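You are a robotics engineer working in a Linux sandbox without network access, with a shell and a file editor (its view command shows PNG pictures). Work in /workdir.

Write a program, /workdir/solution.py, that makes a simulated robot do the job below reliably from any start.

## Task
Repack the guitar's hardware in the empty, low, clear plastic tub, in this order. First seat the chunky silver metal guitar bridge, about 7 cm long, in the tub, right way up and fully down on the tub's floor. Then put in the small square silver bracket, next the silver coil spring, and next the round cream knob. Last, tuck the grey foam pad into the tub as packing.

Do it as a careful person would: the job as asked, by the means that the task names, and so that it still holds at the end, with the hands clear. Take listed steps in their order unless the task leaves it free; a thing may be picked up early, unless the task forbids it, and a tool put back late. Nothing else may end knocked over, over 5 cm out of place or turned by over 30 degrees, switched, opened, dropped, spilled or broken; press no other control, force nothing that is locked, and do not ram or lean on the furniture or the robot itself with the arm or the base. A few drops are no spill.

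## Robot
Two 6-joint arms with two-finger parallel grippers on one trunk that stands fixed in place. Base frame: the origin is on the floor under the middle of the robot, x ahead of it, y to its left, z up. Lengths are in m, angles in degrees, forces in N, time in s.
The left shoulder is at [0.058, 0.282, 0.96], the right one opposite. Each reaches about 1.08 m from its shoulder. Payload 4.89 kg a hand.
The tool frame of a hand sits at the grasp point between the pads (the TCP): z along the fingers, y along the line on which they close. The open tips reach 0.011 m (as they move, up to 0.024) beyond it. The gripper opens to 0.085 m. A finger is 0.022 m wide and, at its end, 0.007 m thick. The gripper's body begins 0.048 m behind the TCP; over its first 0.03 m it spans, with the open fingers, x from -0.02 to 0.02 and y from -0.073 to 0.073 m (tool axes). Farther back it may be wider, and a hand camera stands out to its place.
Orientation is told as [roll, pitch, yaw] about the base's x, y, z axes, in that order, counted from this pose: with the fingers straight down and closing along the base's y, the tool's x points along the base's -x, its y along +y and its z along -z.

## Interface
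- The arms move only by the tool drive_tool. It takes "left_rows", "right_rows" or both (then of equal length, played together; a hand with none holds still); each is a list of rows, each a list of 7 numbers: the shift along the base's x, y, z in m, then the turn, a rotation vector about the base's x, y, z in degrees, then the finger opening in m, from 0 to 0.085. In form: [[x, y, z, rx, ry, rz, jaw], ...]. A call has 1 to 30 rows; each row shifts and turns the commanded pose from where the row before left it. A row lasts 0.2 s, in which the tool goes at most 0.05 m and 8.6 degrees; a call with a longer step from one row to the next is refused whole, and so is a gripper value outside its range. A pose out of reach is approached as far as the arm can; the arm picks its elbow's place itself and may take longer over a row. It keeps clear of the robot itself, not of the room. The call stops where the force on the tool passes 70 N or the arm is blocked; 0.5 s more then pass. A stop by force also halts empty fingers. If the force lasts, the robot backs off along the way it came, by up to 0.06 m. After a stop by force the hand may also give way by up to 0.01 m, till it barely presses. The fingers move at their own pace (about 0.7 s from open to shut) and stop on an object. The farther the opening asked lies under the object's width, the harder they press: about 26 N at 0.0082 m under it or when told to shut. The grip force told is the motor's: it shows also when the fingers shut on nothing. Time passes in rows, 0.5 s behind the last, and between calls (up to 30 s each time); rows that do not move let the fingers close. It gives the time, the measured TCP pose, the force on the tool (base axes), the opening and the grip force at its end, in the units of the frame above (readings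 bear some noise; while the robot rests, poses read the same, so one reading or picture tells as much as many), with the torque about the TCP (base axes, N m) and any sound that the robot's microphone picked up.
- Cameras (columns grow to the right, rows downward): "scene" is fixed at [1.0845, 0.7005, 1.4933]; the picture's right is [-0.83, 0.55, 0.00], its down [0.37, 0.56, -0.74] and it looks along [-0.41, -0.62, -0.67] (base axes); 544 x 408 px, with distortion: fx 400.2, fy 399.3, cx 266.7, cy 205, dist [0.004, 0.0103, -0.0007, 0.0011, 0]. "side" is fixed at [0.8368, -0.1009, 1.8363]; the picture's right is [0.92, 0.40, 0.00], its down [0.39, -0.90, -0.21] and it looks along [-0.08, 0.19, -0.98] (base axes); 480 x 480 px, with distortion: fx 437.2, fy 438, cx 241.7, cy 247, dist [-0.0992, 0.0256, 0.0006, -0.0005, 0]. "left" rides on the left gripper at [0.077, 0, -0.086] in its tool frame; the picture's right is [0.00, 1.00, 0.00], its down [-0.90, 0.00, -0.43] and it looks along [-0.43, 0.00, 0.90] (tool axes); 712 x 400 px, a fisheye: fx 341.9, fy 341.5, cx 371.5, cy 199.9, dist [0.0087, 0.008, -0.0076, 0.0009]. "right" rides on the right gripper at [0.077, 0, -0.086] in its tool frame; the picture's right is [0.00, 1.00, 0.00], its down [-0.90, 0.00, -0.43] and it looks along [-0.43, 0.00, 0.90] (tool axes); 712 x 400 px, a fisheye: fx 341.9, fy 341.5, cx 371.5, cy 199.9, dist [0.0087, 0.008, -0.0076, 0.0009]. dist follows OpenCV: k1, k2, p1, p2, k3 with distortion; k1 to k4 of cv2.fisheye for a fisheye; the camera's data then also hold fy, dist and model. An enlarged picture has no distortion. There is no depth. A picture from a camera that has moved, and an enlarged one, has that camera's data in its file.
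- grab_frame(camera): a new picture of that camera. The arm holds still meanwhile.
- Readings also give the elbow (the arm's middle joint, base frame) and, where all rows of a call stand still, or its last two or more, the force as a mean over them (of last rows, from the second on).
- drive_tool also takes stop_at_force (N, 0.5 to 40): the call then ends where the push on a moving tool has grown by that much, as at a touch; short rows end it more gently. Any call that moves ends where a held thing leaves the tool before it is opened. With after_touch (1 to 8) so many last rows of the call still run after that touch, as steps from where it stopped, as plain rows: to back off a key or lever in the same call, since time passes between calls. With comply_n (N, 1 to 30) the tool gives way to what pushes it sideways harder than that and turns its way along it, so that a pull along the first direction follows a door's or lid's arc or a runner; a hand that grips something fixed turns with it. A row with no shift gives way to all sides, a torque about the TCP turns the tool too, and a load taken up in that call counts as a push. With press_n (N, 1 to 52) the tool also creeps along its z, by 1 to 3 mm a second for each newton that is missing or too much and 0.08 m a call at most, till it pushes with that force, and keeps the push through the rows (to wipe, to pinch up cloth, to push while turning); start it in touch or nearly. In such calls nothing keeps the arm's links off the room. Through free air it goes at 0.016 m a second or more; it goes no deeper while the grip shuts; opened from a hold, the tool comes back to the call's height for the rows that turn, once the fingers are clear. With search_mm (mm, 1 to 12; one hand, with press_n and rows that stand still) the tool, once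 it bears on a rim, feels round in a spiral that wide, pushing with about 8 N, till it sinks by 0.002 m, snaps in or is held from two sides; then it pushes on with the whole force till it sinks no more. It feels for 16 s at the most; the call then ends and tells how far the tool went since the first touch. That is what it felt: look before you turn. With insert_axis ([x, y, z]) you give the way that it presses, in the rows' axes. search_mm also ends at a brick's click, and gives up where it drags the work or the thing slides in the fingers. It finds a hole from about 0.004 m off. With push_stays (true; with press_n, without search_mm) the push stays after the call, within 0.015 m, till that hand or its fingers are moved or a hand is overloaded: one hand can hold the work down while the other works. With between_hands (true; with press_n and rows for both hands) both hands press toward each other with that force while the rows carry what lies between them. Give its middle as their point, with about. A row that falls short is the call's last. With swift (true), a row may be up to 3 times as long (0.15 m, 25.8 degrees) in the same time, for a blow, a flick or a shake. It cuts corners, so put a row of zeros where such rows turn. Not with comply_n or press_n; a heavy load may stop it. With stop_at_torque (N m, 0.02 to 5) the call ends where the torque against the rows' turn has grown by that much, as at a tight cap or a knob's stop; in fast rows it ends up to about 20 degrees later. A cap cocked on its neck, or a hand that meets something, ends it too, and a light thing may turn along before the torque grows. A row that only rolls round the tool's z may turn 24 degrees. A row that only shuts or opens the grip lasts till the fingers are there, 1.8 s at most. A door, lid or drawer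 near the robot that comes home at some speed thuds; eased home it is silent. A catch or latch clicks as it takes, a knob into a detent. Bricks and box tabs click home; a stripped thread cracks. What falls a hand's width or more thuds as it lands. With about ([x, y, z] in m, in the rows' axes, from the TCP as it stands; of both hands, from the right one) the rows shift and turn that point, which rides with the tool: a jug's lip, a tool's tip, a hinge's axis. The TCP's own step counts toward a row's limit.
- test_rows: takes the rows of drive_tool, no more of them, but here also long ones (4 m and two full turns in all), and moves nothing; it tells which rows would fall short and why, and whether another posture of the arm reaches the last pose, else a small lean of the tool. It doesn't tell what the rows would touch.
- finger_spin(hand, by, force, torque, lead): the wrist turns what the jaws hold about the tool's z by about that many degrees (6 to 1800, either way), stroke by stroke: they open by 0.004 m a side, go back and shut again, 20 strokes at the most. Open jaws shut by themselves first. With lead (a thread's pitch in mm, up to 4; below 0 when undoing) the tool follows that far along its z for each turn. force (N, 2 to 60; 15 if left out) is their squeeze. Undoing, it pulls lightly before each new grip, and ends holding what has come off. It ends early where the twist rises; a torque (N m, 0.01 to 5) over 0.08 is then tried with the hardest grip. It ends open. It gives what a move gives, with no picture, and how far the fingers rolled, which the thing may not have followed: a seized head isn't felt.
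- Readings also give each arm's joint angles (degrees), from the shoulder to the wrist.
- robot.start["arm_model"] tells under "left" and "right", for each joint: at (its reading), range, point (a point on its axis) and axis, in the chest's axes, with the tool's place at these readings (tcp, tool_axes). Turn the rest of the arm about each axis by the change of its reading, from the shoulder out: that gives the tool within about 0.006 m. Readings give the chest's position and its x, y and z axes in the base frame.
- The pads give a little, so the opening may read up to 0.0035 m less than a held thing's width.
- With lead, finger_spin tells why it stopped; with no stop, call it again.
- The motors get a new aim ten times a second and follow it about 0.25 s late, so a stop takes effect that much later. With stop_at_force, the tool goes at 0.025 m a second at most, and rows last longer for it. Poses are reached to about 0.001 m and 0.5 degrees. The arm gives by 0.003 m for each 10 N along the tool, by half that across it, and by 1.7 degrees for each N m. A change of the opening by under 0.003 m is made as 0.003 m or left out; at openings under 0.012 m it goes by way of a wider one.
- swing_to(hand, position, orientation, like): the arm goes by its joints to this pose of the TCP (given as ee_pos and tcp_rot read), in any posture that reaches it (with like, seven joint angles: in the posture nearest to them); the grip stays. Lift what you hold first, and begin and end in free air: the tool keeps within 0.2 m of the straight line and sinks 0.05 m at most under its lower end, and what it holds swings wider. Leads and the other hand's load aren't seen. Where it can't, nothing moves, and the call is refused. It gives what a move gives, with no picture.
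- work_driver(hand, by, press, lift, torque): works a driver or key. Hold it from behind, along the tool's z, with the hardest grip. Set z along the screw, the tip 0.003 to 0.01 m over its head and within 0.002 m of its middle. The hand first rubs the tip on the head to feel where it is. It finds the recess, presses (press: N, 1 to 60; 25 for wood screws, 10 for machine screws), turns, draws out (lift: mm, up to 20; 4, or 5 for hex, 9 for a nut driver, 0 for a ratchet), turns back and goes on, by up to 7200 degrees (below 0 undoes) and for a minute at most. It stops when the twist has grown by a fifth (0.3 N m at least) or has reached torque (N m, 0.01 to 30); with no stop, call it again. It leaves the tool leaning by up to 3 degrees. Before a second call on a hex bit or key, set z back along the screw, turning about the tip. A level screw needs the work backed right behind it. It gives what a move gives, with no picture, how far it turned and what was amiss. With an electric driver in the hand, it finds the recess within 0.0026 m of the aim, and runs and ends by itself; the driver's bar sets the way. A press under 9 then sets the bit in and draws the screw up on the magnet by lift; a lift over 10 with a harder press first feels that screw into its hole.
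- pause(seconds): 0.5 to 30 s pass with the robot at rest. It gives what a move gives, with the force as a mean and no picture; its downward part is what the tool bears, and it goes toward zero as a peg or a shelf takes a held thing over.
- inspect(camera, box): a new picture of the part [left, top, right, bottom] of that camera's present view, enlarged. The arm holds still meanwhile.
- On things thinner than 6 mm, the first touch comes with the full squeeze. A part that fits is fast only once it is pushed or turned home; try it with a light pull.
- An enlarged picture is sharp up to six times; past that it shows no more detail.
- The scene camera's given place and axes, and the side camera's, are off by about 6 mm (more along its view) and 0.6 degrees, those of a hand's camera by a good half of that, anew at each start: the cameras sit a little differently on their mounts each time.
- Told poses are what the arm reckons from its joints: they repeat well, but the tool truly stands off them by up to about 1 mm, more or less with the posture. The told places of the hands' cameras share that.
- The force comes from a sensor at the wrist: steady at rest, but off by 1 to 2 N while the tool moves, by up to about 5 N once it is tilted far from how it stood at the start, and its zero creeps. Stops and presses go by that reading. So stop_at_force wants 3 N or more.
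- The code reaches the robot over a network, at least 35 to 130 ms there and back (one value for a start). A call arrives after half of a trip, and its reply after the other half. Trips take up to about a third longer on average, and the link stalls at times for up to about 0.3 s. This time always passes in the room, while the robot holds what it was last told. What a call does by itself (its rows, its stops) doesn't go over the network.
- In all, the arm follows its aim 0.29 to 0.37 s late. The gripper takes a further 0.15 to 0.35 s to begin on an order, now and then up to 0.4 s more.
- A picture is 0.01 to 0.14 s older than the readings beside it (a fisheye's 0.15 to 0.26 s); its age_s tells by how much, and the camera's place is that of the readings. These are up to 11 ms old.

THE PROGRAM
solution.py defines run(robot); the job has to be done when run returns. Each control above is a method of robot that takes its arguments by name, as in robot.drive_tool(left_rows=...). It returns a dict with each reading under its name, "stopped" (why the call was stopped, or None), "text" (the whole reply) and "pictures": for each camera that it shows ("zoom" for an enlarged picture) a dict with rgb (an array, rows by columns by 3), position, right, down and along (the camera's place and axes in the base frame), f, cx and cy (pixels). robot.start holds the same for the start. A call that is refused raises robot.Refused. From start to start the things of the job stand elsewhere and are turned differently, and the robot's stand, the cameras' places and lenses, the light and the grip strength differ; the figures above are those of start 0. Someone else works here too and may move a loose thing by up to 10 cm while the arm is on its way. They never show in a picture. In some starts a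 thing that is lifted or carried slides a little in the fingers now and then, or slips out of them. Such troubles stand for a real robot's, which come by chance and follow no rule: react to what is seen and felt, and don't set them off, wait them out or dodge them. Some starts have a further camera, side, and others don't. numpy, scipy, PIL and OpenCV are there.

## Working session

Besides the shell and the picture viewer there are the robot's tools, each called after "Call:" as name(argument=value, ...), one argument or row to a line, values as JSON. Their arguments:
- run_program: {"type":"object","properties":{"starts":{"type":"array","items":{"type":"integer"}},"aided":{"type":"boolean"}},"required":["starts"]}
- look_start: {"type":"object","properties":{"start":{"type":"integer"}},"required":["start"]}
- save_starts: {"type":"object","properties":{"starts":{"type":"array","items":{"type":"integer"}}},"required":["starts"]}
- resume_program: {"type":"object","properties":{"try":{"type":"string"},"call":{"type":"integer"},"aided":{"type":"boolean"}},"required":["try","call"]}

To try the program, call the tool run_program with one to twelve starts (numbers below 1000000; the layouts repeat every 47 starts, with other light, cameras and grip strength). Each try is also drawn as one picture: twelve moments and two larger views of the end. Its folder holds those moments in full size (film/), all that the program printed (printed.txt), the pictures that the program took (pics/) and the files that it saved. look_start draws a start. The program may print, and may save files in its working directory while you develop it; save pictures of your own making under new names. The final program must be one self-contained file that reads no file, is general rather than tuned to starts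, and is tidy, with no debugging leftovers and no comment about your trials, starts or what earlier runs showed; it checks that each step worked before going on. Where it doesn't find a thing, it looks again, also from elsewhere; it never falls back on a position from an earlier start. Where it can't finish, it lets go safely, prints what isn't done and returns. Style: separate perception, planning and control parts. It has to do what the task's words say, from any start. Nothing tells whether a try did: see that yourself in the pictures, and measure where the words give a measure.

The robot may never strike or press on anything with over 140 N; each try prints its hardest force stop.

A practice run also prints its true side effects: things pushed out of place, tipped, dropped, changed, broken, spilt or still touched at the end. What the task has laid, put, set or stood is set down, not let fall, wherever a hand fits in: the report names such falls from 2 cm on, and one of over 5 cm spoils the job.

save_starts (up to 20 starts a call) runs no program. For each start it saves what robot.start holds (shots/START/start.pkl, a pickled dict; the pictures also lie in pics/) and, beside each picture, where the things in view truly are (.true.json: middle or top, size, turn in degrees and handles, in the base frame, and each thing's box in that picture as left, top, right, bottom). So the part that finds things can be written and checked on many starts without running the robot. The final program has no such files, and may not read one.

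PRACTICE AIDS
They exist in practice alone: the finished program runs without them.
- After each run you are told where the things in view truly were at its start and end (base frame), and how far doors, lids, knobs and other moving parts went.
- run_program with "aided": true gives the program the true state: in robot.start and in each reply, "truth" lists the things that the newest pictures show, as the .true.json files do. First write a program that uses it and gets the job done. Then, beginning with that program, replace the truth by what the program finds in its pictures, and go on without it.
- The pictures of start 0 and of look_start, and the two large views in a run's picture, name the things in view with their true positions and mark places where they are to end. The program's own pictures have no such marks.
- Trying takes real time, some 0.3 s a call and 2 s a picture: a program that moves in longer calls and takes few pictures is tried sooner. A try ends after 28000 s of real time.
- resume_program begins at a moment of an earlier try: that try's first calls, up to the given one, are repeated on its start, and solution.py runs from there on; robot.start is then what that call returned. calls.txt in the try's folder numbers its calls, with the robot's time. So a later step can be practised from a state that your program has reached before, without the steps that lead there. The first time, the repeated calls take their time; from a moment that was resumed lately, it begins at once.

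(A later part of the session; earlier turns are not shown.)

View /workdir/view/a.png

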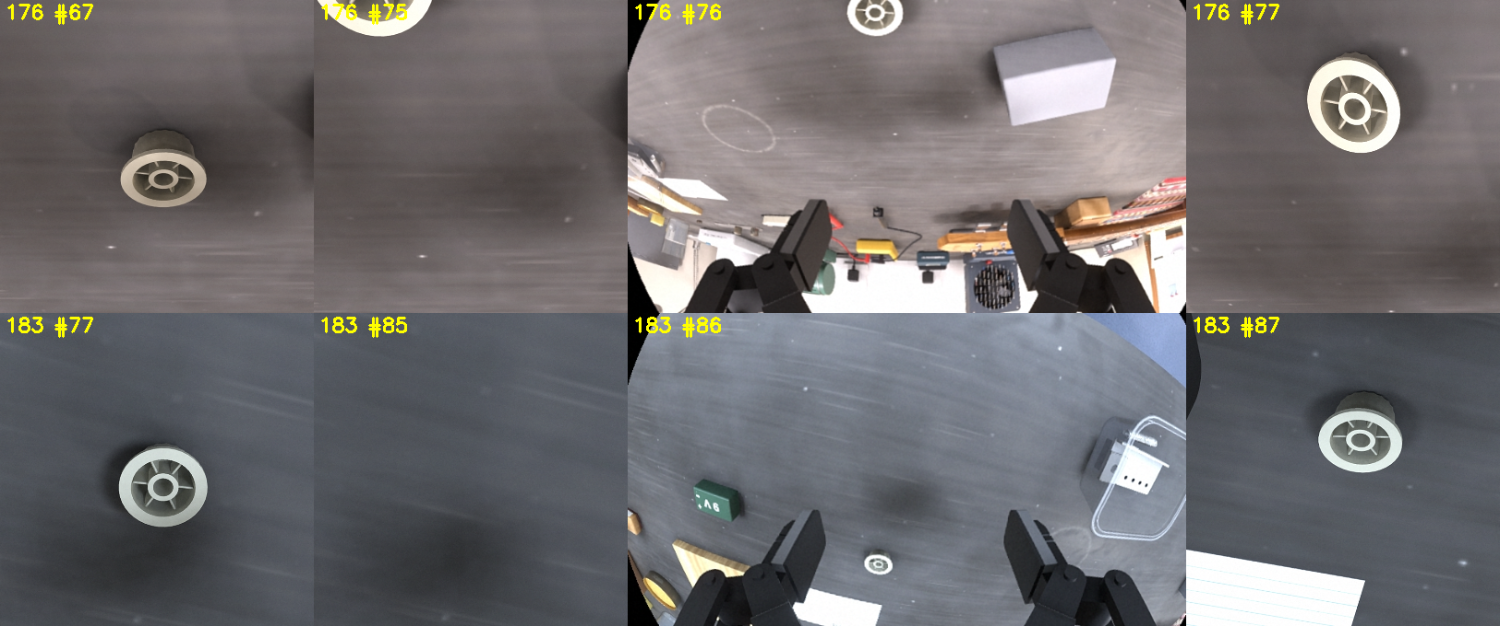

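View /workdir/view/b.png

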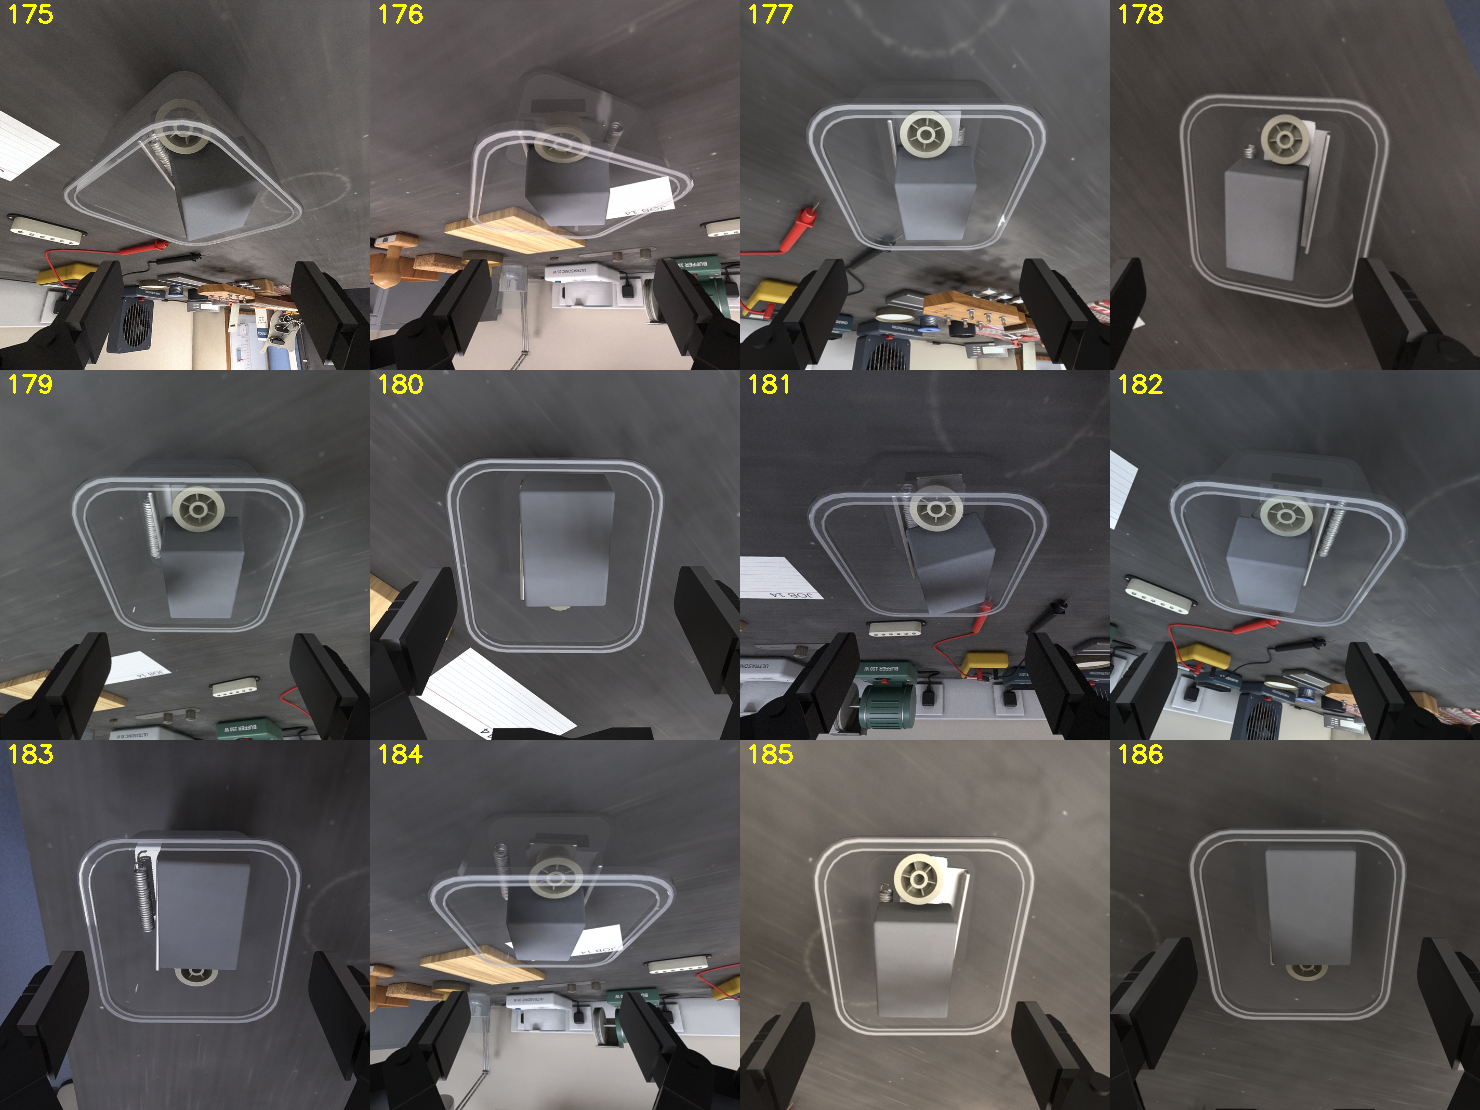

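Call:
run_program(
  starts=[187,188,189,190,191,192,193,194,195,196,197,198],
  aided=false,
)

```text
start 187: the program ran to its end; ended at 234 s after 105 calls; force stops 0; side effects: none; picture: runs/026_start187/film.png
truly, at the start (base frame, m): guitar bridge middle [0.897, -0.318, 0.811], turned 66.0 degrees; clear hardware tub top [0.973, -0.19, 0.803], turned 139.0 degrees; jack bracket middle [0.88, -0.093, 0.802], turned 49.0 degrees; clear hardware tub middle [0.973, -0.19, 0.824], turned 135.0 degrees; tremolo spring middle [0.853, 0.065, 0.804], turned 164.0 degrees; control knob middle [0.88, 0.175, 0.806], turned 42.0 degrees; grey foam cleaning pad middle [0.814, -0.03, 0.814]
truly, at the end (base frame, m): guitar bridge middle [0.971, -0.188, 0.815], turned -47.0 degrees; clear hardware tub top [0.971, -0.19, 0.803], turned 140.0 degrees; jack bracket middle [0.95, -0.169, 0.818], turned -47.0 degrees; clear hardware tub middle [0.971, -0.19, 0.824], turned 136.0 degrees; tremolo spring middle [0.95, -0.21, 0.808], turned 135.0 degrees; control knob middle [0.949, -0.167, 0.826], turned -36.0 degrees; grey foam cleaning pad middle [0.977, -0.202, 0.832]
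truly, parts that move: ink pad lid turns from 0 (shut) to 115 (open) degrees: -0 at the start, -0 to -0 on the way, -0 at the end; control plate tone knob turns from 0 (shut) to 300 (open) degrees: 0 at the start, 0 to 0 on the way, 0 at the end; control plate volume knob turns from 0 (shut) to 300 (open) degrees: 0 at the start, 0 to 0 on the way, 0 at the end; third tuning peg turns from 0 (shut) to 360 (open) degrees: 0 at the start, 0 to 0 on the way, 0 at the end; second tuning peg turns from 0 (shut) to 360 (open) degrees: 0 at the start, 0 to 0 on the way, 0 at the end; first tuning peg turns from 0 (shut) to 360 (open) degrees: 0 at the start, 0 to 0 on the way, 0 at the end
All five things are in the tub.

start 188: the program ran to its end; ended at 259 s after 111 calls; force stops 0; side effects: none; picture: runs/026_start188/film.png
truly, at the start (base frame, m): guitar bridge middle [0.812, -0.177, 0.811], turned 72.0 degrees; clear hardware tub top [0.851, -0.054, 0.803], turned -44.0 degrees; jack bracket middle [0.86, -0.269, 0.802], turned 10.0 degrees; clear hardware tub middle [0.851, -0.054, 0.824], turned -48.0 degrees; tremolo spring middle [0.931, 0.123, 0.804], turned 69.0 degrees; control knob middle [0.818, 0.32, 0.806], turned -96.0 degrees; grey foam cleaning pad middle [0.94, 0.408, 0.814]
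truly, at the end (base frame, m): guitar bridge middle [0.854, -0.052, 0.815], turned -51.0 degrees; clear hardware tub top [0.851, -0.054, 0.803], turned -44.0 degrees; jack bracket middle [0.83, -0.035, 0.818], turned -50.0 degrees; clear hardware tub middle [0.851, -0.054, 0.824], turned -48.0 degrees; tremolo spring middle [0.832, -0.071, 0.808], turned 132.0 degrees; control knob middle [0.832, -0.031, 0.826], turned -146.0 degrees; grey foam cleaning pad middle [0.857, -0.067, 0.832]
truly, parts that move: ink pad lid turns from 0 (shut) to 115 (open) degrees: -0 at the start, -0 to -0 on the way, -0 at the end; third tuning peg turns from 0 (shut) to 360 (open) degrees: 0 at the start, 0 to 0 on the way, 0 at the end; second tuning peg turns from 0 (shut) to 360 (open) degrees: 0 at the start, 0 to 0 on the way, 0 at the end; first tuning peg turns from 0 (shut) to 360 (open) degrees: 0 at the start, 0 to 0 on the way, 0 at the end; sixth tuning peg turns from 0 (shut) to 360 (open) degrees: -0 at the start, -0 to -0 on the way, -0 at the end; fifth tuning peg turns from 0 (shut) to 360 (open) degrees: -0 at the start, -0 to -0 on the way, -0 at the end; fourth tuning peg turns from 0 (shut) to 360 (open) degrees: -0 at the start, -0 to -0 on the way, -0 at the end
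bridge: the bridge lies elsewhere than planned
All five things are in the tub.

start 189: the program ran to its end; ended at 268 s after 128 calls; force stops 0; side effects: none; picture: runs/026_start189/film.png
truly, at the start (base frame, m): guitar bridge middle [0.894, -0.383, 0.811], turned -132.0 degrees; clear hardware tub top [0.913, -0.239, 0.803], turned 3.0 degrees; jack bracket middle [0.821, -0.398, 0.802], turned 13.0 degrees; clear hardware tub middle [0.913, -0.239, 0.824], turned -1.0 degrees; tremolo spring middle [1.025, -0.287, 0.804], turned -124.0 degrees; control knob middle [1.018, -0.207, 0.806], turned -134.0 degrees; grey foam cleaning pad middle [0.912, 0.129, 0.814]
truly, at the end (base frame, m): guitar bridge middle [0.914, -0.24, 0.815], turned -178.0 degrees; clear hardware tub top [0.913, -0.239, 0.803], turned 3.0 degrees; jack bracket middle [0.884, -0.24, 0.818], turned 1.0 degrees; clear hardware tub middle [0.913, -0.239, 0.824], turned -1.0 degrees; tremolo spring middle [0.914, -0.266, 0.808], turned 0.0 degrees; control knob middle [0.881, -0.238, 0.825], turned -146.0 degrees; grey foam cleaning pad middle [0.926, -0.234, 0.832]
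truly, parts that move: ink pad lid turns from 0 (shut) to 115 (open) degrees: -0 at the start, -0 to -0 on the way, -0 at the end; control plate tone knob turns from 0 (shut) to 300 (open) degrees: 0 at the start, 0 to 0 on the way, 0 at the end; third tuning peg turns from 0 (shut) to 360 (open) degrees: 0 at the start, 0 to 0 on the way, 0 at the end; second tuning peg turns from 0 (shut) to 360 (open) degrees: 0 at the start, 0 to 0 on the way, 0 at the end; third string post turns from 0 (shut) to 360 (open) degrees: 0 at the start, 0 to 0 on the way, 0 at the end; first tuning peg turns from 0 (shut) to 360 (open) degrees: 0 at the start, 0 to 0 on the way, 0 at the end; second string post turns from 0 (shut) to 360 (open) degrees: 0 at the start, 0 to 0 on the way, 0 at the end; first string post turns from 0 (shut) to 360 (open) degrees: 0 at the start, 0 to 0 on the way, 0 at the end
bridge: the bridge slipped out
bracket: the bracket slipped out
All five things are in the tub.

start 190: the program ran to its end; ended at 279 s after 120 calls; force stops 0; side effects: none; picture: runs/026_start190/film.png
truly, at the start (base frame, m): guitar bridge middle [1.034, -0.05, 0.811], turned 138.0 degrees; clear hardware tub top [0.94, 0.162, 0.803], turned -178.0 degrees; jack bracket middle [0.794, 0.032, 0.802], turned 15.0 degrees; clear hardware tub middle [0.94, 0.162, 0.824], turned 178.0 degrees; tremolo spring middle [0.958, 0.246, 0.804], turned 42.0 degrees; control knob middle [0.953, 0.399, 0.806], turned 173.0 degrees; grey foam cleaning pad middle [0.93, 0.337, 0.814]
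truly, at the end (base frame, m): guitar bridge middle [0.94, 0.164, 0.815], turned 179.0 degrees; clear hardware tub top [0.94, 0.162, 0.803], turned -178.0 degrees; jack bracket middle [0.912, 0.167, 0.818], turned -2.0 degrees; clear hardware tub middle [0.94, 0.162, 0.824], turned 178.0 degrees; tremolo spring middle [0.939, 0.144, 0.808], turned -2.0 degrees; control knob middle [0.909, 0.166, 0.825], turned 175.0 degrees; grey foam cleaning pad middle [0.954, 0.17, 0.832]
truly, parts that move: third tuning peg turns from 0 (shut) to 360 (open) degrees: 0 at the start, 0 to 0 on the way, 0 at the end; third string post turns from 0 (shut) to 360 (open) degrees: 0 at the start, 0 to 0 on the way, 0 at the end; control plate tone knob turns from 0 (shut) to 300 (open) degrees: 0 at the start, 0 to 0 on the way, 0 at the end; second tuning peg turns from 0 (shut) to 360 (open) degrees: 0 at the start, 0 to 0 on the way, 0 at the end; second string post turns from 0 (shut) to 360 (open) degrees: 0 at the start, 0 to 0 on the way, 0 at the end; first tuning peg turns from 0 (shut) to 360 (open) degrees: 0 at the start, 0 to 0 on the way, 0 at the end; first string post turns from 0 (shut) to 360 (open) degrees: 0 at the start, 0 to 0 on the way, 0 at the end; fifth string post turns from 0 (shut) to 360 (open) degrees: -0 at the start, -0 to -0 on the way, -0 at the end
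All five things are in the tub.

start 191: the program ran to its end; ended at 225 s after 103 calls; force stops 0; side effects: none; picture: runs/026_start191/film.png
truly, at the start (base frame, m): guitar bridge middle [0.944, -0.426, 0.811], turned 83.0 degrees; clear hardware tub top [0.899, -0.209, 0.803], turned 35.0 degrees; jack bracket middle [0.806, -0.086, 0.802], turned -78.0 degrees; clear hardware tub middle [0.899, -0.209, 0.824], turned 31.0 degrees; tremolo spring middle [0.954, -0.008, 0.804], turned 99.0 degrees; control knob middle [0.935, 0.052, 0.806], turned 38.0 degrees; grey foam cleaning pad middle [0.89, 0.132, 0.814]; nine volt battery middle [0.865, -0.449, 0.808], turned -90.0 degrees
truly, at the end (base frame, m): guitar bridge middle [0.9, -0.213, 0.815], turned -149.0 degrees; clear hardware tub top [0.899, -0.209, 0.803], turned 35.0 degrees; jack bracket middle [0.921, -0.191, 0.818], turned -149.0 degrees; clear hardware tub middle [0.899, -0.209, 0.824], turned 31.0 degrees; tremolo spring middle [0.886, -0.19, 0.808], turned 32.0 degrees; control knob middle [0.926, -0.192, 0.825], turned 53.0 degrees; grey foam cleaning pad middle [0.886, -0.213, 0.832]; nine volt battery middle [0.865, -0.449, 0.808], turned -90.0 degrees
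truly, parts that move: ink pad lid turns from 0 (shut) to 115 (open) degrees: -0 at the start, -0 to -0 on the way, -0 at the end; control plate tone knob turns from 0 (shut) to 300 (open) degrees: 0 at the start, 0 to 0 on the way, 0 at the end; third tuning peg turns from 0 (shut) to 360 (open) degrees: 0 at the start, 0 to 0 on the way, 0 at the end; third string post turns from 0 (shut) to 360 (open) degrees: 0 at the start, 0 to 0 on the way, 0 at the end; second tuning peg turns from 0 (shut) to 360 (open) degrees: 0 at the start, 0 to 0 on the way, 0 at the end; first tuning peg turns from 0 (shut) to 360 (open) degrees: 0 at the start, 0 to 0 on the way, 0 at the end; sixth tuning peg turns from 0 (shut) to 360 (open) degrees: -0 at the start, -0 to -0 on the way, -0 at the end; fifth tuning peg turns from 0 (shut) to 360 (open) degrees: -0 at the start, -0 to -0 on the way, -0 at the end
All five things are in the tub.

start 192: the program ran to its end; ended at 217 s after 106 calls; force stops 0; side effects: none; picture: runs/026_start192/film.png
truly, at the start (base frame, m): guitar bridge middle [0.914, -0.287, 0.811], turned -19.0 degrees; clear hardware tub top [0.905, -0.166, 0.803], turned -132.0 degrees; jack bracket middle [0.827, -0.393, 0.802], turned 172.0 degrees; clear hardware tub middle [0.905, -0.166, 0.824], turned -136.0 degrees; tremolo spring middle [0.947, -0.053, 0.804], turned -66.0 degrees; control knob middle [0.989, 0.01, 0.806], turned 155.0 degrees; grey foam cleaning pad middle [0.839, -0.02, 0.814]
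truly, at the end (base frame, m): guitar bridge middle [0.901, -0.162, 0.815], turned 49.0 degrees; clear hardware tub top [0.905, -0.166, 0.803], turned -132.0 degrees; jack bracket middle [0.925, -0.145, 0.818], turned -132.0 degrees; clear hardware tub middle [0.905, -0.166, 0.824], turned -136.0 degrees; tremolo spring middle [0.921, -0.183, 0.808], turned -128.0 degrees; control knob middle [0.926, -0.141, 0.825], turned 147.0 degrees; grey foam cleaning pad middle [0.898, -0.177, 0.832]; nine volt battery middle [0.865, -0.484, 0.808], turned -90.0 degrees
truly, parts that move: ink pad lid turns from 0 (shut) to 115 (open) degrees: -0 at the start, -0 to -0 on the way, -0 at the end; control plate volume knob turns from 0 (shut) to 300 (open) degrees: 0 at the start, 0 to 0 on the way, 0 at the end; control plate tone knob turns from 0 (shut) to 300 (open) degrees: 0 at the start, 0 to 0 on the way, 0 at the end; third tuning peg turns from 0 (shut) to 360 (open) degrees: 0 at the start, 0 to 0 on the way, 0 at the end; second tuning peg turns from 0 (shut) to 360 (open) degrees: 0 at the start, 0 to 0 on the way, 0 at the end
All five things are in the tub.

start 193: the program ran to its end; ended at 233 s after 107 calls; force stops 0; side effects: none; picture: runs/026_start193/film.png
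truly, at the start (base frame, m): guitar bridge middle [0.942, -0.378, 0.811], turned -145.0 degrees; clear hardware tub top [0.84, -0.24, 0.803], turned -76.0 degrees; jack bracket middle [1.011, -0.289, 0.802], turned -19.0 degrees; clear hardware tub middle [0.84, -0.24, 0.824], turned -80.0 degrees; tremolo spring middle [0.958, -0.262, 0.804], turned 163.0 degrees; control knob middle [1.016, -0.046, 0.806], turned 139.0 degrees; grey foam cleaning pad middle [0.833, 0.166, 0.814]
truly, at the end (base frame, m): guitar bridge middle [0.837, -0.24, 0.815], turned 97.0 degrees; clear hardware tub top [0.84, -0.241, 0.803], turned -76.0 degrees; jack bracket middle [0.85, -0.267, 0.818], turned 99.0 degrees; clear hardware tub middle [0.84, -0.241, 0.824], turned -80.0 degrees; tremolo spring middle [0.864, -0.236, 0.808], turned 97.0 degrees; control knob middle [0.847, -0.272, 0.825], turned -138.0 degrees; grey foam cleaning pad middle [0.842, -0.227, 0.832]
truly, parts that move: ink pad lid turns from 0 (shut) to 115 (open) degrees: -0 at the start, -0 to -0 on the way, -0 at the end; control plate volume knob turns from 0 (shut) to 300 (open) degrees: 0 at the start, 0 to 0 on the way, 0 at the end; third tuning peg turns from 0 (shut) to 360 (open) degrees: 0 at the start, 0 to 0 on the way, 0 at the end; control plate tone knob turns from 0 (shut) to 300 (open) degrees: 0 at the start, 0 to 0 on the way, 0 at the end; second tuning peg turns from 0 (shut) to 360 (open) degrees: 0 at the start, 0 to 0 on the way, 0 at the end
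All five things are in the tub.

start 194: the program ran to its end; ended at 275 s after 137 calls; force stops 0; side effects: none; picture: runs/026_start194/film.png
truly, at the start (base frame, m): guitar bridge middle [0.764, 0.007, 0.811], turned 96.0 degrees; clear hardware tub top [0.978, 0.107, 0.803], turned 108.0 degrees; jack bracket middle [0.835, -0.018, 0.802], turned -147.0 degrees; clear hardware tub middle [0.978, 0.107, 0.824], turned 104.0 degrees; tremolo spring middle [0.827, 0.265, 0.804], turned 66.0 degrees; control knob middle [0.801, 0.083, 0.806], turned 82.0 degrees; grey foam cleaning pad middle [0.87, 0.451, 0.814]
truly, at the end (base frame, m): guitar bridge middle [0.981, 0.109, 0.815], turned 110.0 degrees; clear hardware tub top [0.979, 0.109, 0.803], turned 109.0 degrees; jack bracket middle [0.985, 0.104, 0.819], turned -88.0 degrees; clear hardware tub middle [0.979, 0.109, 0.824], turned 105.0 degrees; tremolo spring middle [0.958, 0.096, 0.808], turned 111.0 degrees; control knob middle [0.972, 0.137, 0.823], turned 40.0 degrees; grey foam cleaning pad middle [0.992, 0.1, 0.835]
truly, parts that move: third tuning peg turns from 0 (shut) to 360 (open) degrees: 0 at the start, 0 to 0 on the way, 0 at the end; third string post turns from 0 (shut) to 360 (open) degrees: 0 at the start, 0 to 0 on the way, 0 at the end; second tuning peg turns from 0 (shut) to 360 (open) degrees: 0 at the start, 0 to 0 on the way, 0 at the end; sixth string post turns from 0 (shut) to 360 (open) degrees: -0 at the start, -0 to -0 on the way, -0 at the end; second string post turns from 0 (shut) to 360 (open) degrees: 0 at the start, 0 to 0 on the way, 0 at the end; first tuning peg turns from 0 (shut) to 360 (open) degrees: 0 at the start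, 0 to 0 on the way, 0 at the end; first string post turns from 0 (shut) to 360 (open) degrees: 0 at the start, 0 to 0 on the way, 0 at the end; fourth string post turns from 0 (shut) to 360 (open) degrees: -0 at the start, -0 to -0 on the way, -0 at the end
bracket: the bracket slipped out
All five things are in the tub.

start 195: the program ran to its end; ended at 302 s after 130 calls; force stops 0; side effects: none; picture: runs/026_start195/film.png
truly, at the start (base frame, m): guitar bridge middle [0.846, -0.27, 0.811], turned 0.0 degrees; clear hardware tub top [0.922, -0.089, 0.803], turned 178.0 degrees; jack bracket middle [0.917, 0.004, 0.802], turned 6.0 degrees; clear hardware tub middle [0.922, -0.089, 0.824], turned 174.0 degrees; tremolo spring middle [1.005, -0.112, 0.804], turned -82.0 degrees; control knob middle [0.801, 0.221, 0.806], turned -70.0 degrees; grey foam cleaning pad middle [0.824, 0.0, 0.814]; nine volt battery middle [0.915, -0.342, 0.808], turned -90.0 degrees
truly, at the end (base frame, m): guitar bridge middle [0.904, -0.085, 0.815], turned -12.0 degrees; clear hardware tub top [0.904, -0.089, 0.803], turned 178.0 degrees; jack bracket middle [0.875, -0.084, 0.819], turned 80.0 degrees; clear hardware tub middle [0.904, -0.089, 0.824], turned 174.0 degrees; tremolo spring middle [0.901, -0.112, 0.808], turned -7.0 degrees; control knob middle [0.872, -0.088, 0.827], turned -82.0 degrees; grey foam cleaning pad middle [0.915, -0.095, 0.832]
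truly, parts that move: ink pad lid turns from 0 (shut) to 115 (open) degrees: -0 at the start, -0 to -0 on the way, -0 at the end; third tuning peg turns from 0 (shut) to 360 (open) degrees: 0 at the start, 0 to 0 on the way, 0 at the end; control plate tone knob turns from 0 (shut) to 300 (open) degrees: 0 at the start, 0 to 0 on the way, 0 at the end; control plate volume knob turns from 0 (shut) to 300 (open) degrees: 0 at the start, 0 to 0 on the way, 0 at the end; second tuning peg turns from 0 (shut) to 360 (open) degrees: 0 at the start, 0 to 0 on the way, 0 at the end; first tuning peg turns from 0 (shut) to 360 (open) degrees: 0 at the start, 0 to 0 on the way, 0 at the end; third string post turns from 0 (shut) to 360 (open) degrees: 0 at the start, 0 to 0 on the way, 0 at the end; second string post turns from 0 (shut) to 360 (open) degrees: 0 at the start, 0 to 0 on the way, 0 at the end
knob: the fingers missed the knob
All five things are in the tub.

start 196: the program ran to its end; ended at 236 s after 104 calls; force stops 0; side effects: none; picture: runs/026_start196/film.png
truly, at the start (base frame, m): guitar bridge middle [0.863, -0.274, 0.811], turned -79.0 degrees; clear hardware tub top [0.92, -0.084, 0.803], turned 94.0 degrees; jack bracket middle [0.768, -0.323, 0.802], turned 96.0 degrees; clear hardware tub middle [0.92, -0.084, 0.824], turned 90.0 degrees; tremolo spring middle [0.745, 0.151, 0.804], turned 118.0 degrees; control knob middle [0.802, 0.282, 0.806], turned 17.0 degrees; grey foam cleaning pad middle [0.906, 0.327, 0.814]; nine volt battery middle [0.881, -0.352, 0.808], turned -90.0 degrees
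truly, at the end (base frame, m): guitar bridge middle [0.919, -0.086, 0.815], turned 91.0 degrees; clear hardware tub top [0.92, -0.084, 0.803], turned 94.0 degrees; jack bracket middle [0.927, -0.114, 0.818], turned -89.0 degrees; clear hardware tub middle [0.92, -0.084, 0.824], turned 90.0 degrees; tremolo spring middle [0.948, -0.084, 0.808], turned 89.0 degrees; control knob middle [0.92, -0.116, 0.826], turned 59.0 degrees; grey foam cleaning pad middle [0.926, -0.073, 0.832]; nine volt battery middle [0.881, -0.352, 0.808], turned -90.0 degrees
truly, parts that move: control plate tone knob turns from 0 (shut) to 300 (open) degrees: 0 at the start, 0 to 0 on the way, 0 at the end; control plate volume knob turns from 0 (shut) to 300 (open) degrees: 0 at the start, 0 to 0 on the way, 0 at the end; third tuning peg turns from 0 (shut) to 360 (open) degrees: 0 at the start, 0 to 0 on the way, 0 at the end; second tuning peg turns from 0 (shut) to 360 (open) degrees: 0 at the start, 0 to 0 on the way, 0 at the end; ink pad lid turns from 0 (shut) to 115 (open) degrees: -0 at the start, -0 to -0 on the way, -0 at the end; first tuning peg turns from 0 (shut) to 360 (open) degrees: 0 at the start, 0 to 0 on the way, 0 at the end; sixth tuning peg turns from 0 (shut) to 360 (open) degrees: -0 at the start, -0 to -0 on the way, -0 at the end; fifth tuning peg turns from 0 (shut) to 360 (open) degrees: -0 at the start, -0 to -0 on the way, -0 at the end
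All five things are in the tub.

start 197: the program ran to its end; ended at 300 s after 147 calls; force stops 0; side effects: none; picture: runs/026_start197/film.png
truly, at the start (base frame, m): guitar bridge middle [0.946, -0.229, 0.811], turned 138.0 degrees; clear hardware tub top [0.758, -0.145, 0.803], turned -20.0 degrees; jack bracket middle [0.819, -0.404, 0.802], turned 103.0 degrees; clear hardware tub middle [0.758, -0.145, 0.824], turned -24.0 degrees; tremolo spring middle [0.774, 0.117, 0.804], turned -105.0 degrees; control knob middle [0.738, -0.256, 0.806], turned 130.0 degrees; grey foam cleaning pad middle [0.769, 0.22, 0.814]
truly, at the end (base frame, m): guitar bridge middle [0.757, -0.148, 0.815], turned 160.0 degrees; clear hardware tub top [0.758, -0.145, 0.803], turned -20.0 degrees; jack bracket middle [0.732, -0.132, 0.818], turned -21.0 degrees; clear hardware tub middle [0.758, -0.145, 0.824], turned -24.0 degrees; tremolo spring middle [0.767, -0.123, 0.808], turned -19.0 degrees; control knob middle [0.729, -0.133, 0.825], turned 109.0 degrees; grey foam cleaning pad middle [0.771, -0.147, 0.832]; nine volt battery middle [0.815, -0.478, 0.808], turned -90.0 degrees
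truly, parts that move: control plate tone knob turns from 0 (shut) to 300 (open) degrees: 0 at the start, 0 to 0 on the way, 0 at the end; control plate volume knob turns from 0 (shut) to 300 (open) degrees: 0 at the start, 0 to 0 on the way, 0 at the end; ink pad lid turns from 0 (shut) to 115 (open) degrees: -0 at the start, -0 to -0 on the way, -0 at the end; third tuning peg turns from 0 (shut) to 360 (open) degrees: 0 at the start, 0 to 0 on the way, 0 at the end; second tuning peg turns from 0 (shut) to 360 (open) degrees: 0 at the start, 0 to 0 on the way, 0 at the end; third string post turns from 0 (shut) to 360 (open) degrees: 0 at the start, 0 to 0 on the way, 0 at the end; first tuning peg turns from 0 (shut) to 360 (open) degrees: 0 at the start, 0 to 0 on the way, 0 at the end; second string post turns from 0 (shut) to 360 (open) degrees: 0 at the start, 0 to 0 on the way, 0 at the end
bracket: the bracket slipped out
bracket: the bracket slipped out
bracket: the bracket slipped out
All five things are in the tub.

start 198: the program ran to its end; ended at 251 s after 106 calls; force stops 0; side effects: none; picture: runs/026_start198/film.png
truly, at the start (base frame, m): guitar bridge middle [0.805, -0.238, 0.811], turned 138.0 degrees; clear hardware tub top [0.786, -0.11, 0.803], turned -17.0 degrees; jack bracket middle [0.7, -0.336, 0.802], turned 75.0 degrees; clear hardware tub middle [0.786, -0.11, 0.824], turned -21.0 degrees; tremolo spring middle [0.807, 0.059, 0.804], turned -91.0 degrees; control knob middle [0.828, 0.104, 0.806], turned 178.0 degrees; grey foam cleaning pad middle [0.836, 0.196, 0.814]
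truly, at the end (base frame, m): guitar bridge middle [0.786, -0.112, 0.815], turned 154.0 degrees; clear hardware tub top [0.786, -0.11, 0.803], turned -17.0 degrees; jack bracket middle [0.813, -0.122, 0.818], turned -26.0 degrees; clear hardware tub middle [0.786, -0.11, 0.824], turned -21.0 degrees; tremolo spring middle [0.793, -0.096, 0.808], turned 157.0 degrees; control knob middle [0.814, -0.119, 0.826], turned 170.0 degrees; grey foam cleaning pad middle [0.776, -0.1, 0.832]; nine volt battery middle [0.875, -0.352, 0.808], turned -90.0 degrees
truly, parts that move: third tuning peg turns from 0 (shut) to 360 (open) degrees: 0 at the start, 0 to 0 on the way, 0 at the end; third string post turns from 0 (shut) to 360 (open) degrees: 0 at the start, 0 to 0 on the way, 0 at the end; second tuning peg turns from 0 (shut) to 360 (open) degrees: 0 at the start, 0 to 0 on the way, 0 at the end; ink pad lid turns from 0 (shut) to 115 (open) degrees: -0 at the start, -0 to -0 on the way, -0 at the end; first tuning peg turns from 0 (shut) to 360 (open) degrees: 0 at the start, 0 to 0 on the way, 0 at the end; sixth string post turns from 0 (shut) to 360 (open) degrees: -0 at the start, -0 to -0 on the way, -0 at the end; fifth string post turns from 0 (shut) to 360 (open) degrees: -0 at the start, -0 to -0 on the way, -0 at the end; sixth tuning peg turns from 0 (shut) to 360 (open) degrees: -0 at the start, -0 to -0 on the way, -0 at the end
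All five things are in the tub.
```

```bash
cd /workdir; python3 - <<'E'
import glob,re,cv2,numpy as np
def pics(run):
    calls=[l.split() for l in open(f'runs/{run}/calls.txt')]
    ns=[int(c[0]) for c in calls if c[3] in('inspect','grab_frame')]
    fs=sorted(f for f in glob.glob(f'runs/{run}/pics/*.png') if '/000_' not in f)
    return dict(zip(ns,fs))
def tile(f,t,n):
    im=cv2.resize(cv2.imread(f),(n,n)); cv2.putText(im,t,(5,20),0,.65,(0,255,255),2); return im
T=[tile((p:=pics(f'026_start{s}'))[max(p)],str(s),330) for s in range(187,199)]
cv2.imwrite('view/b.png',np.vstack([np.hstack(T[i:i+4]) for i in (0,4,8)]))
T=[]
for s,lo,hi in ((197,20,90),(195,35,72)):
    p=pics(f'026_start{s}'); R=[tile(p[n],f'{s} #{n}',215) for n in p if lo<=n<=hi][:21]
    T+=R+[np.zeros((215,215,3),np.uint8)]*(-len(R)%7)
cv2.imwrite('view/a.png',np.vstack([np.hstack(T[i:i+7]) for i in range(0,len(T),7)]))
E
cat runs/02[56]_start*/printed.txt | sort | uniq -c; grep -l "slipped" runs/02[56]_start*/printed.txt | wc -l; cmp solution.py runs/026_start198/solution.py && cmp solution.py runs/025_start175/solution.py && echo "same file as tried"
```

```text
     24 All five things are in the tub.
      7 bracket: the bracket slipped out
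      2 bridge: the bridge lies elsewhere than planned
      1 bridge: the bridge slipped out
      3 knob: the fingers missed the knob
      2 knob: the knob slipped out
6
same file as tried
```

View /workdir/view/b.png

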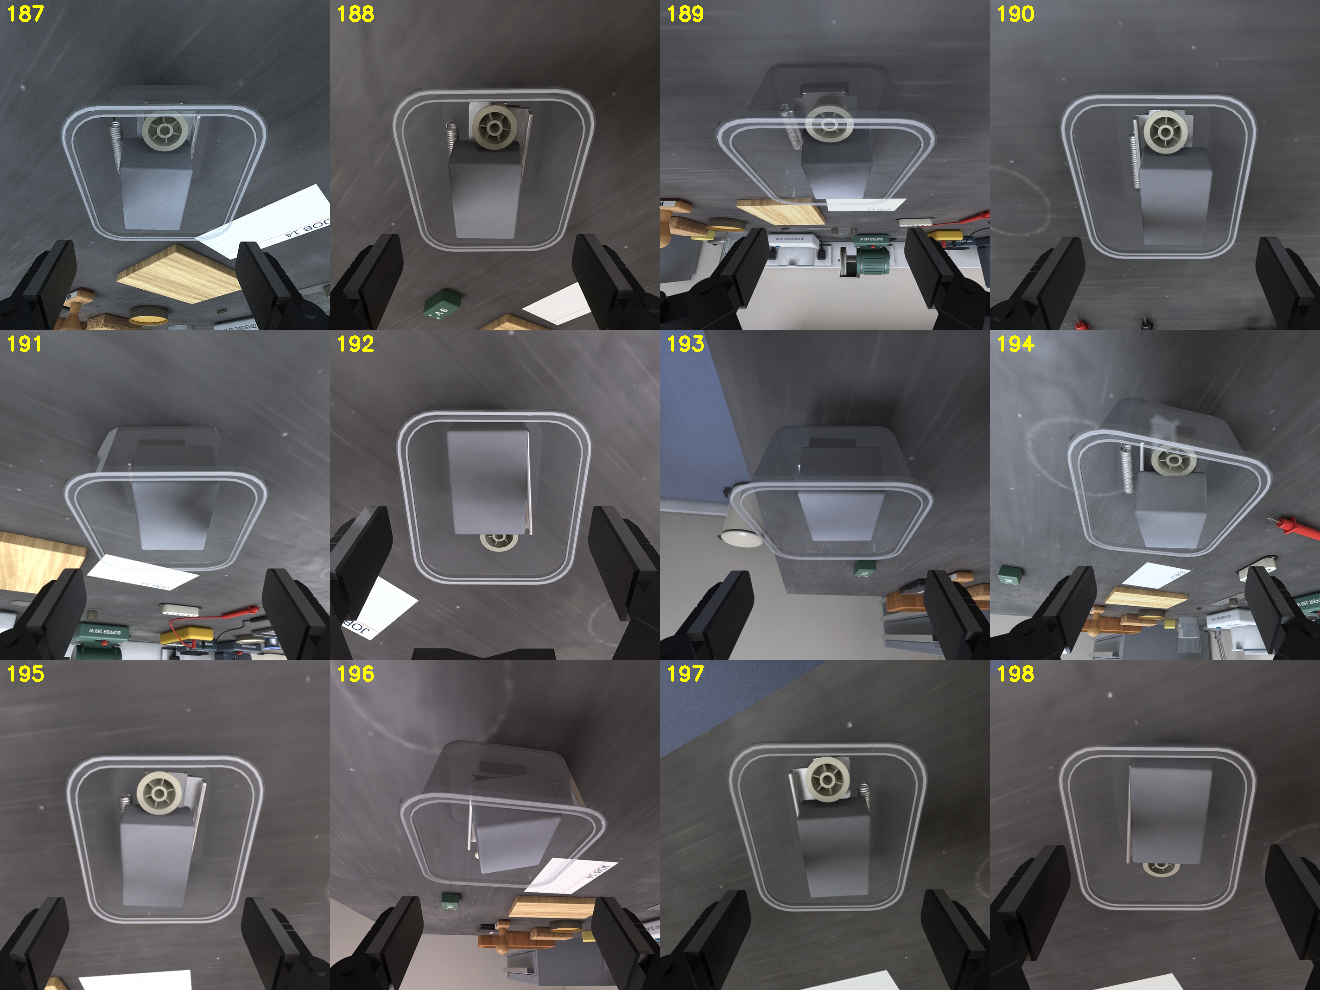

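View /workdir/view/a.png

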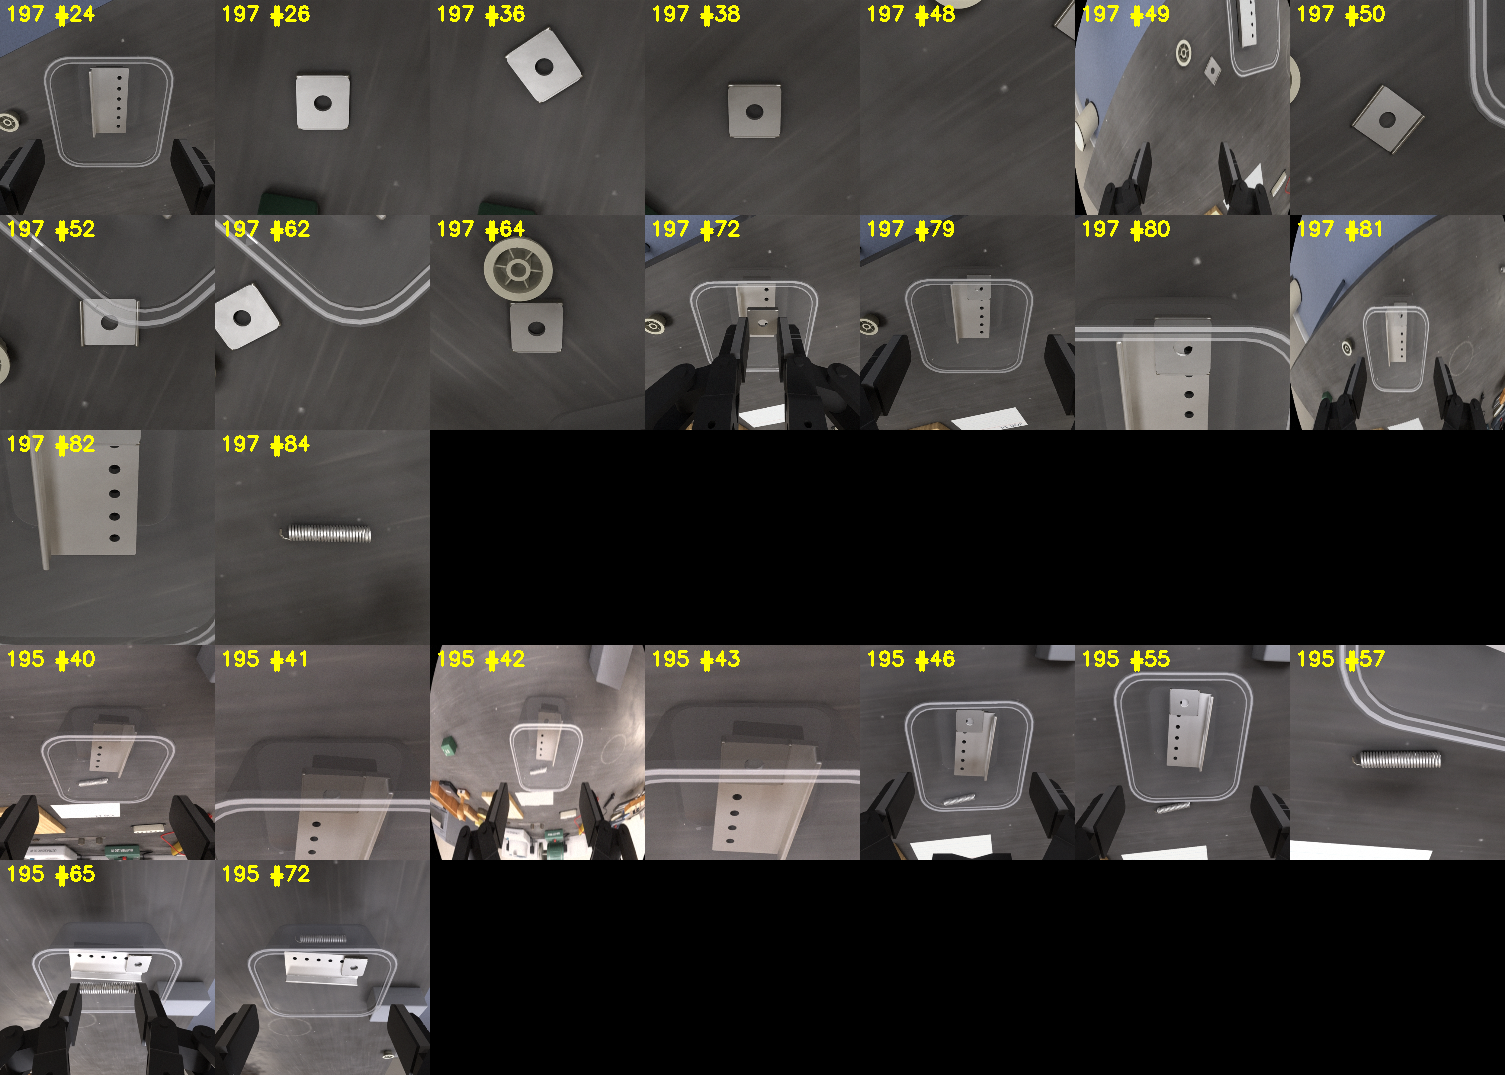

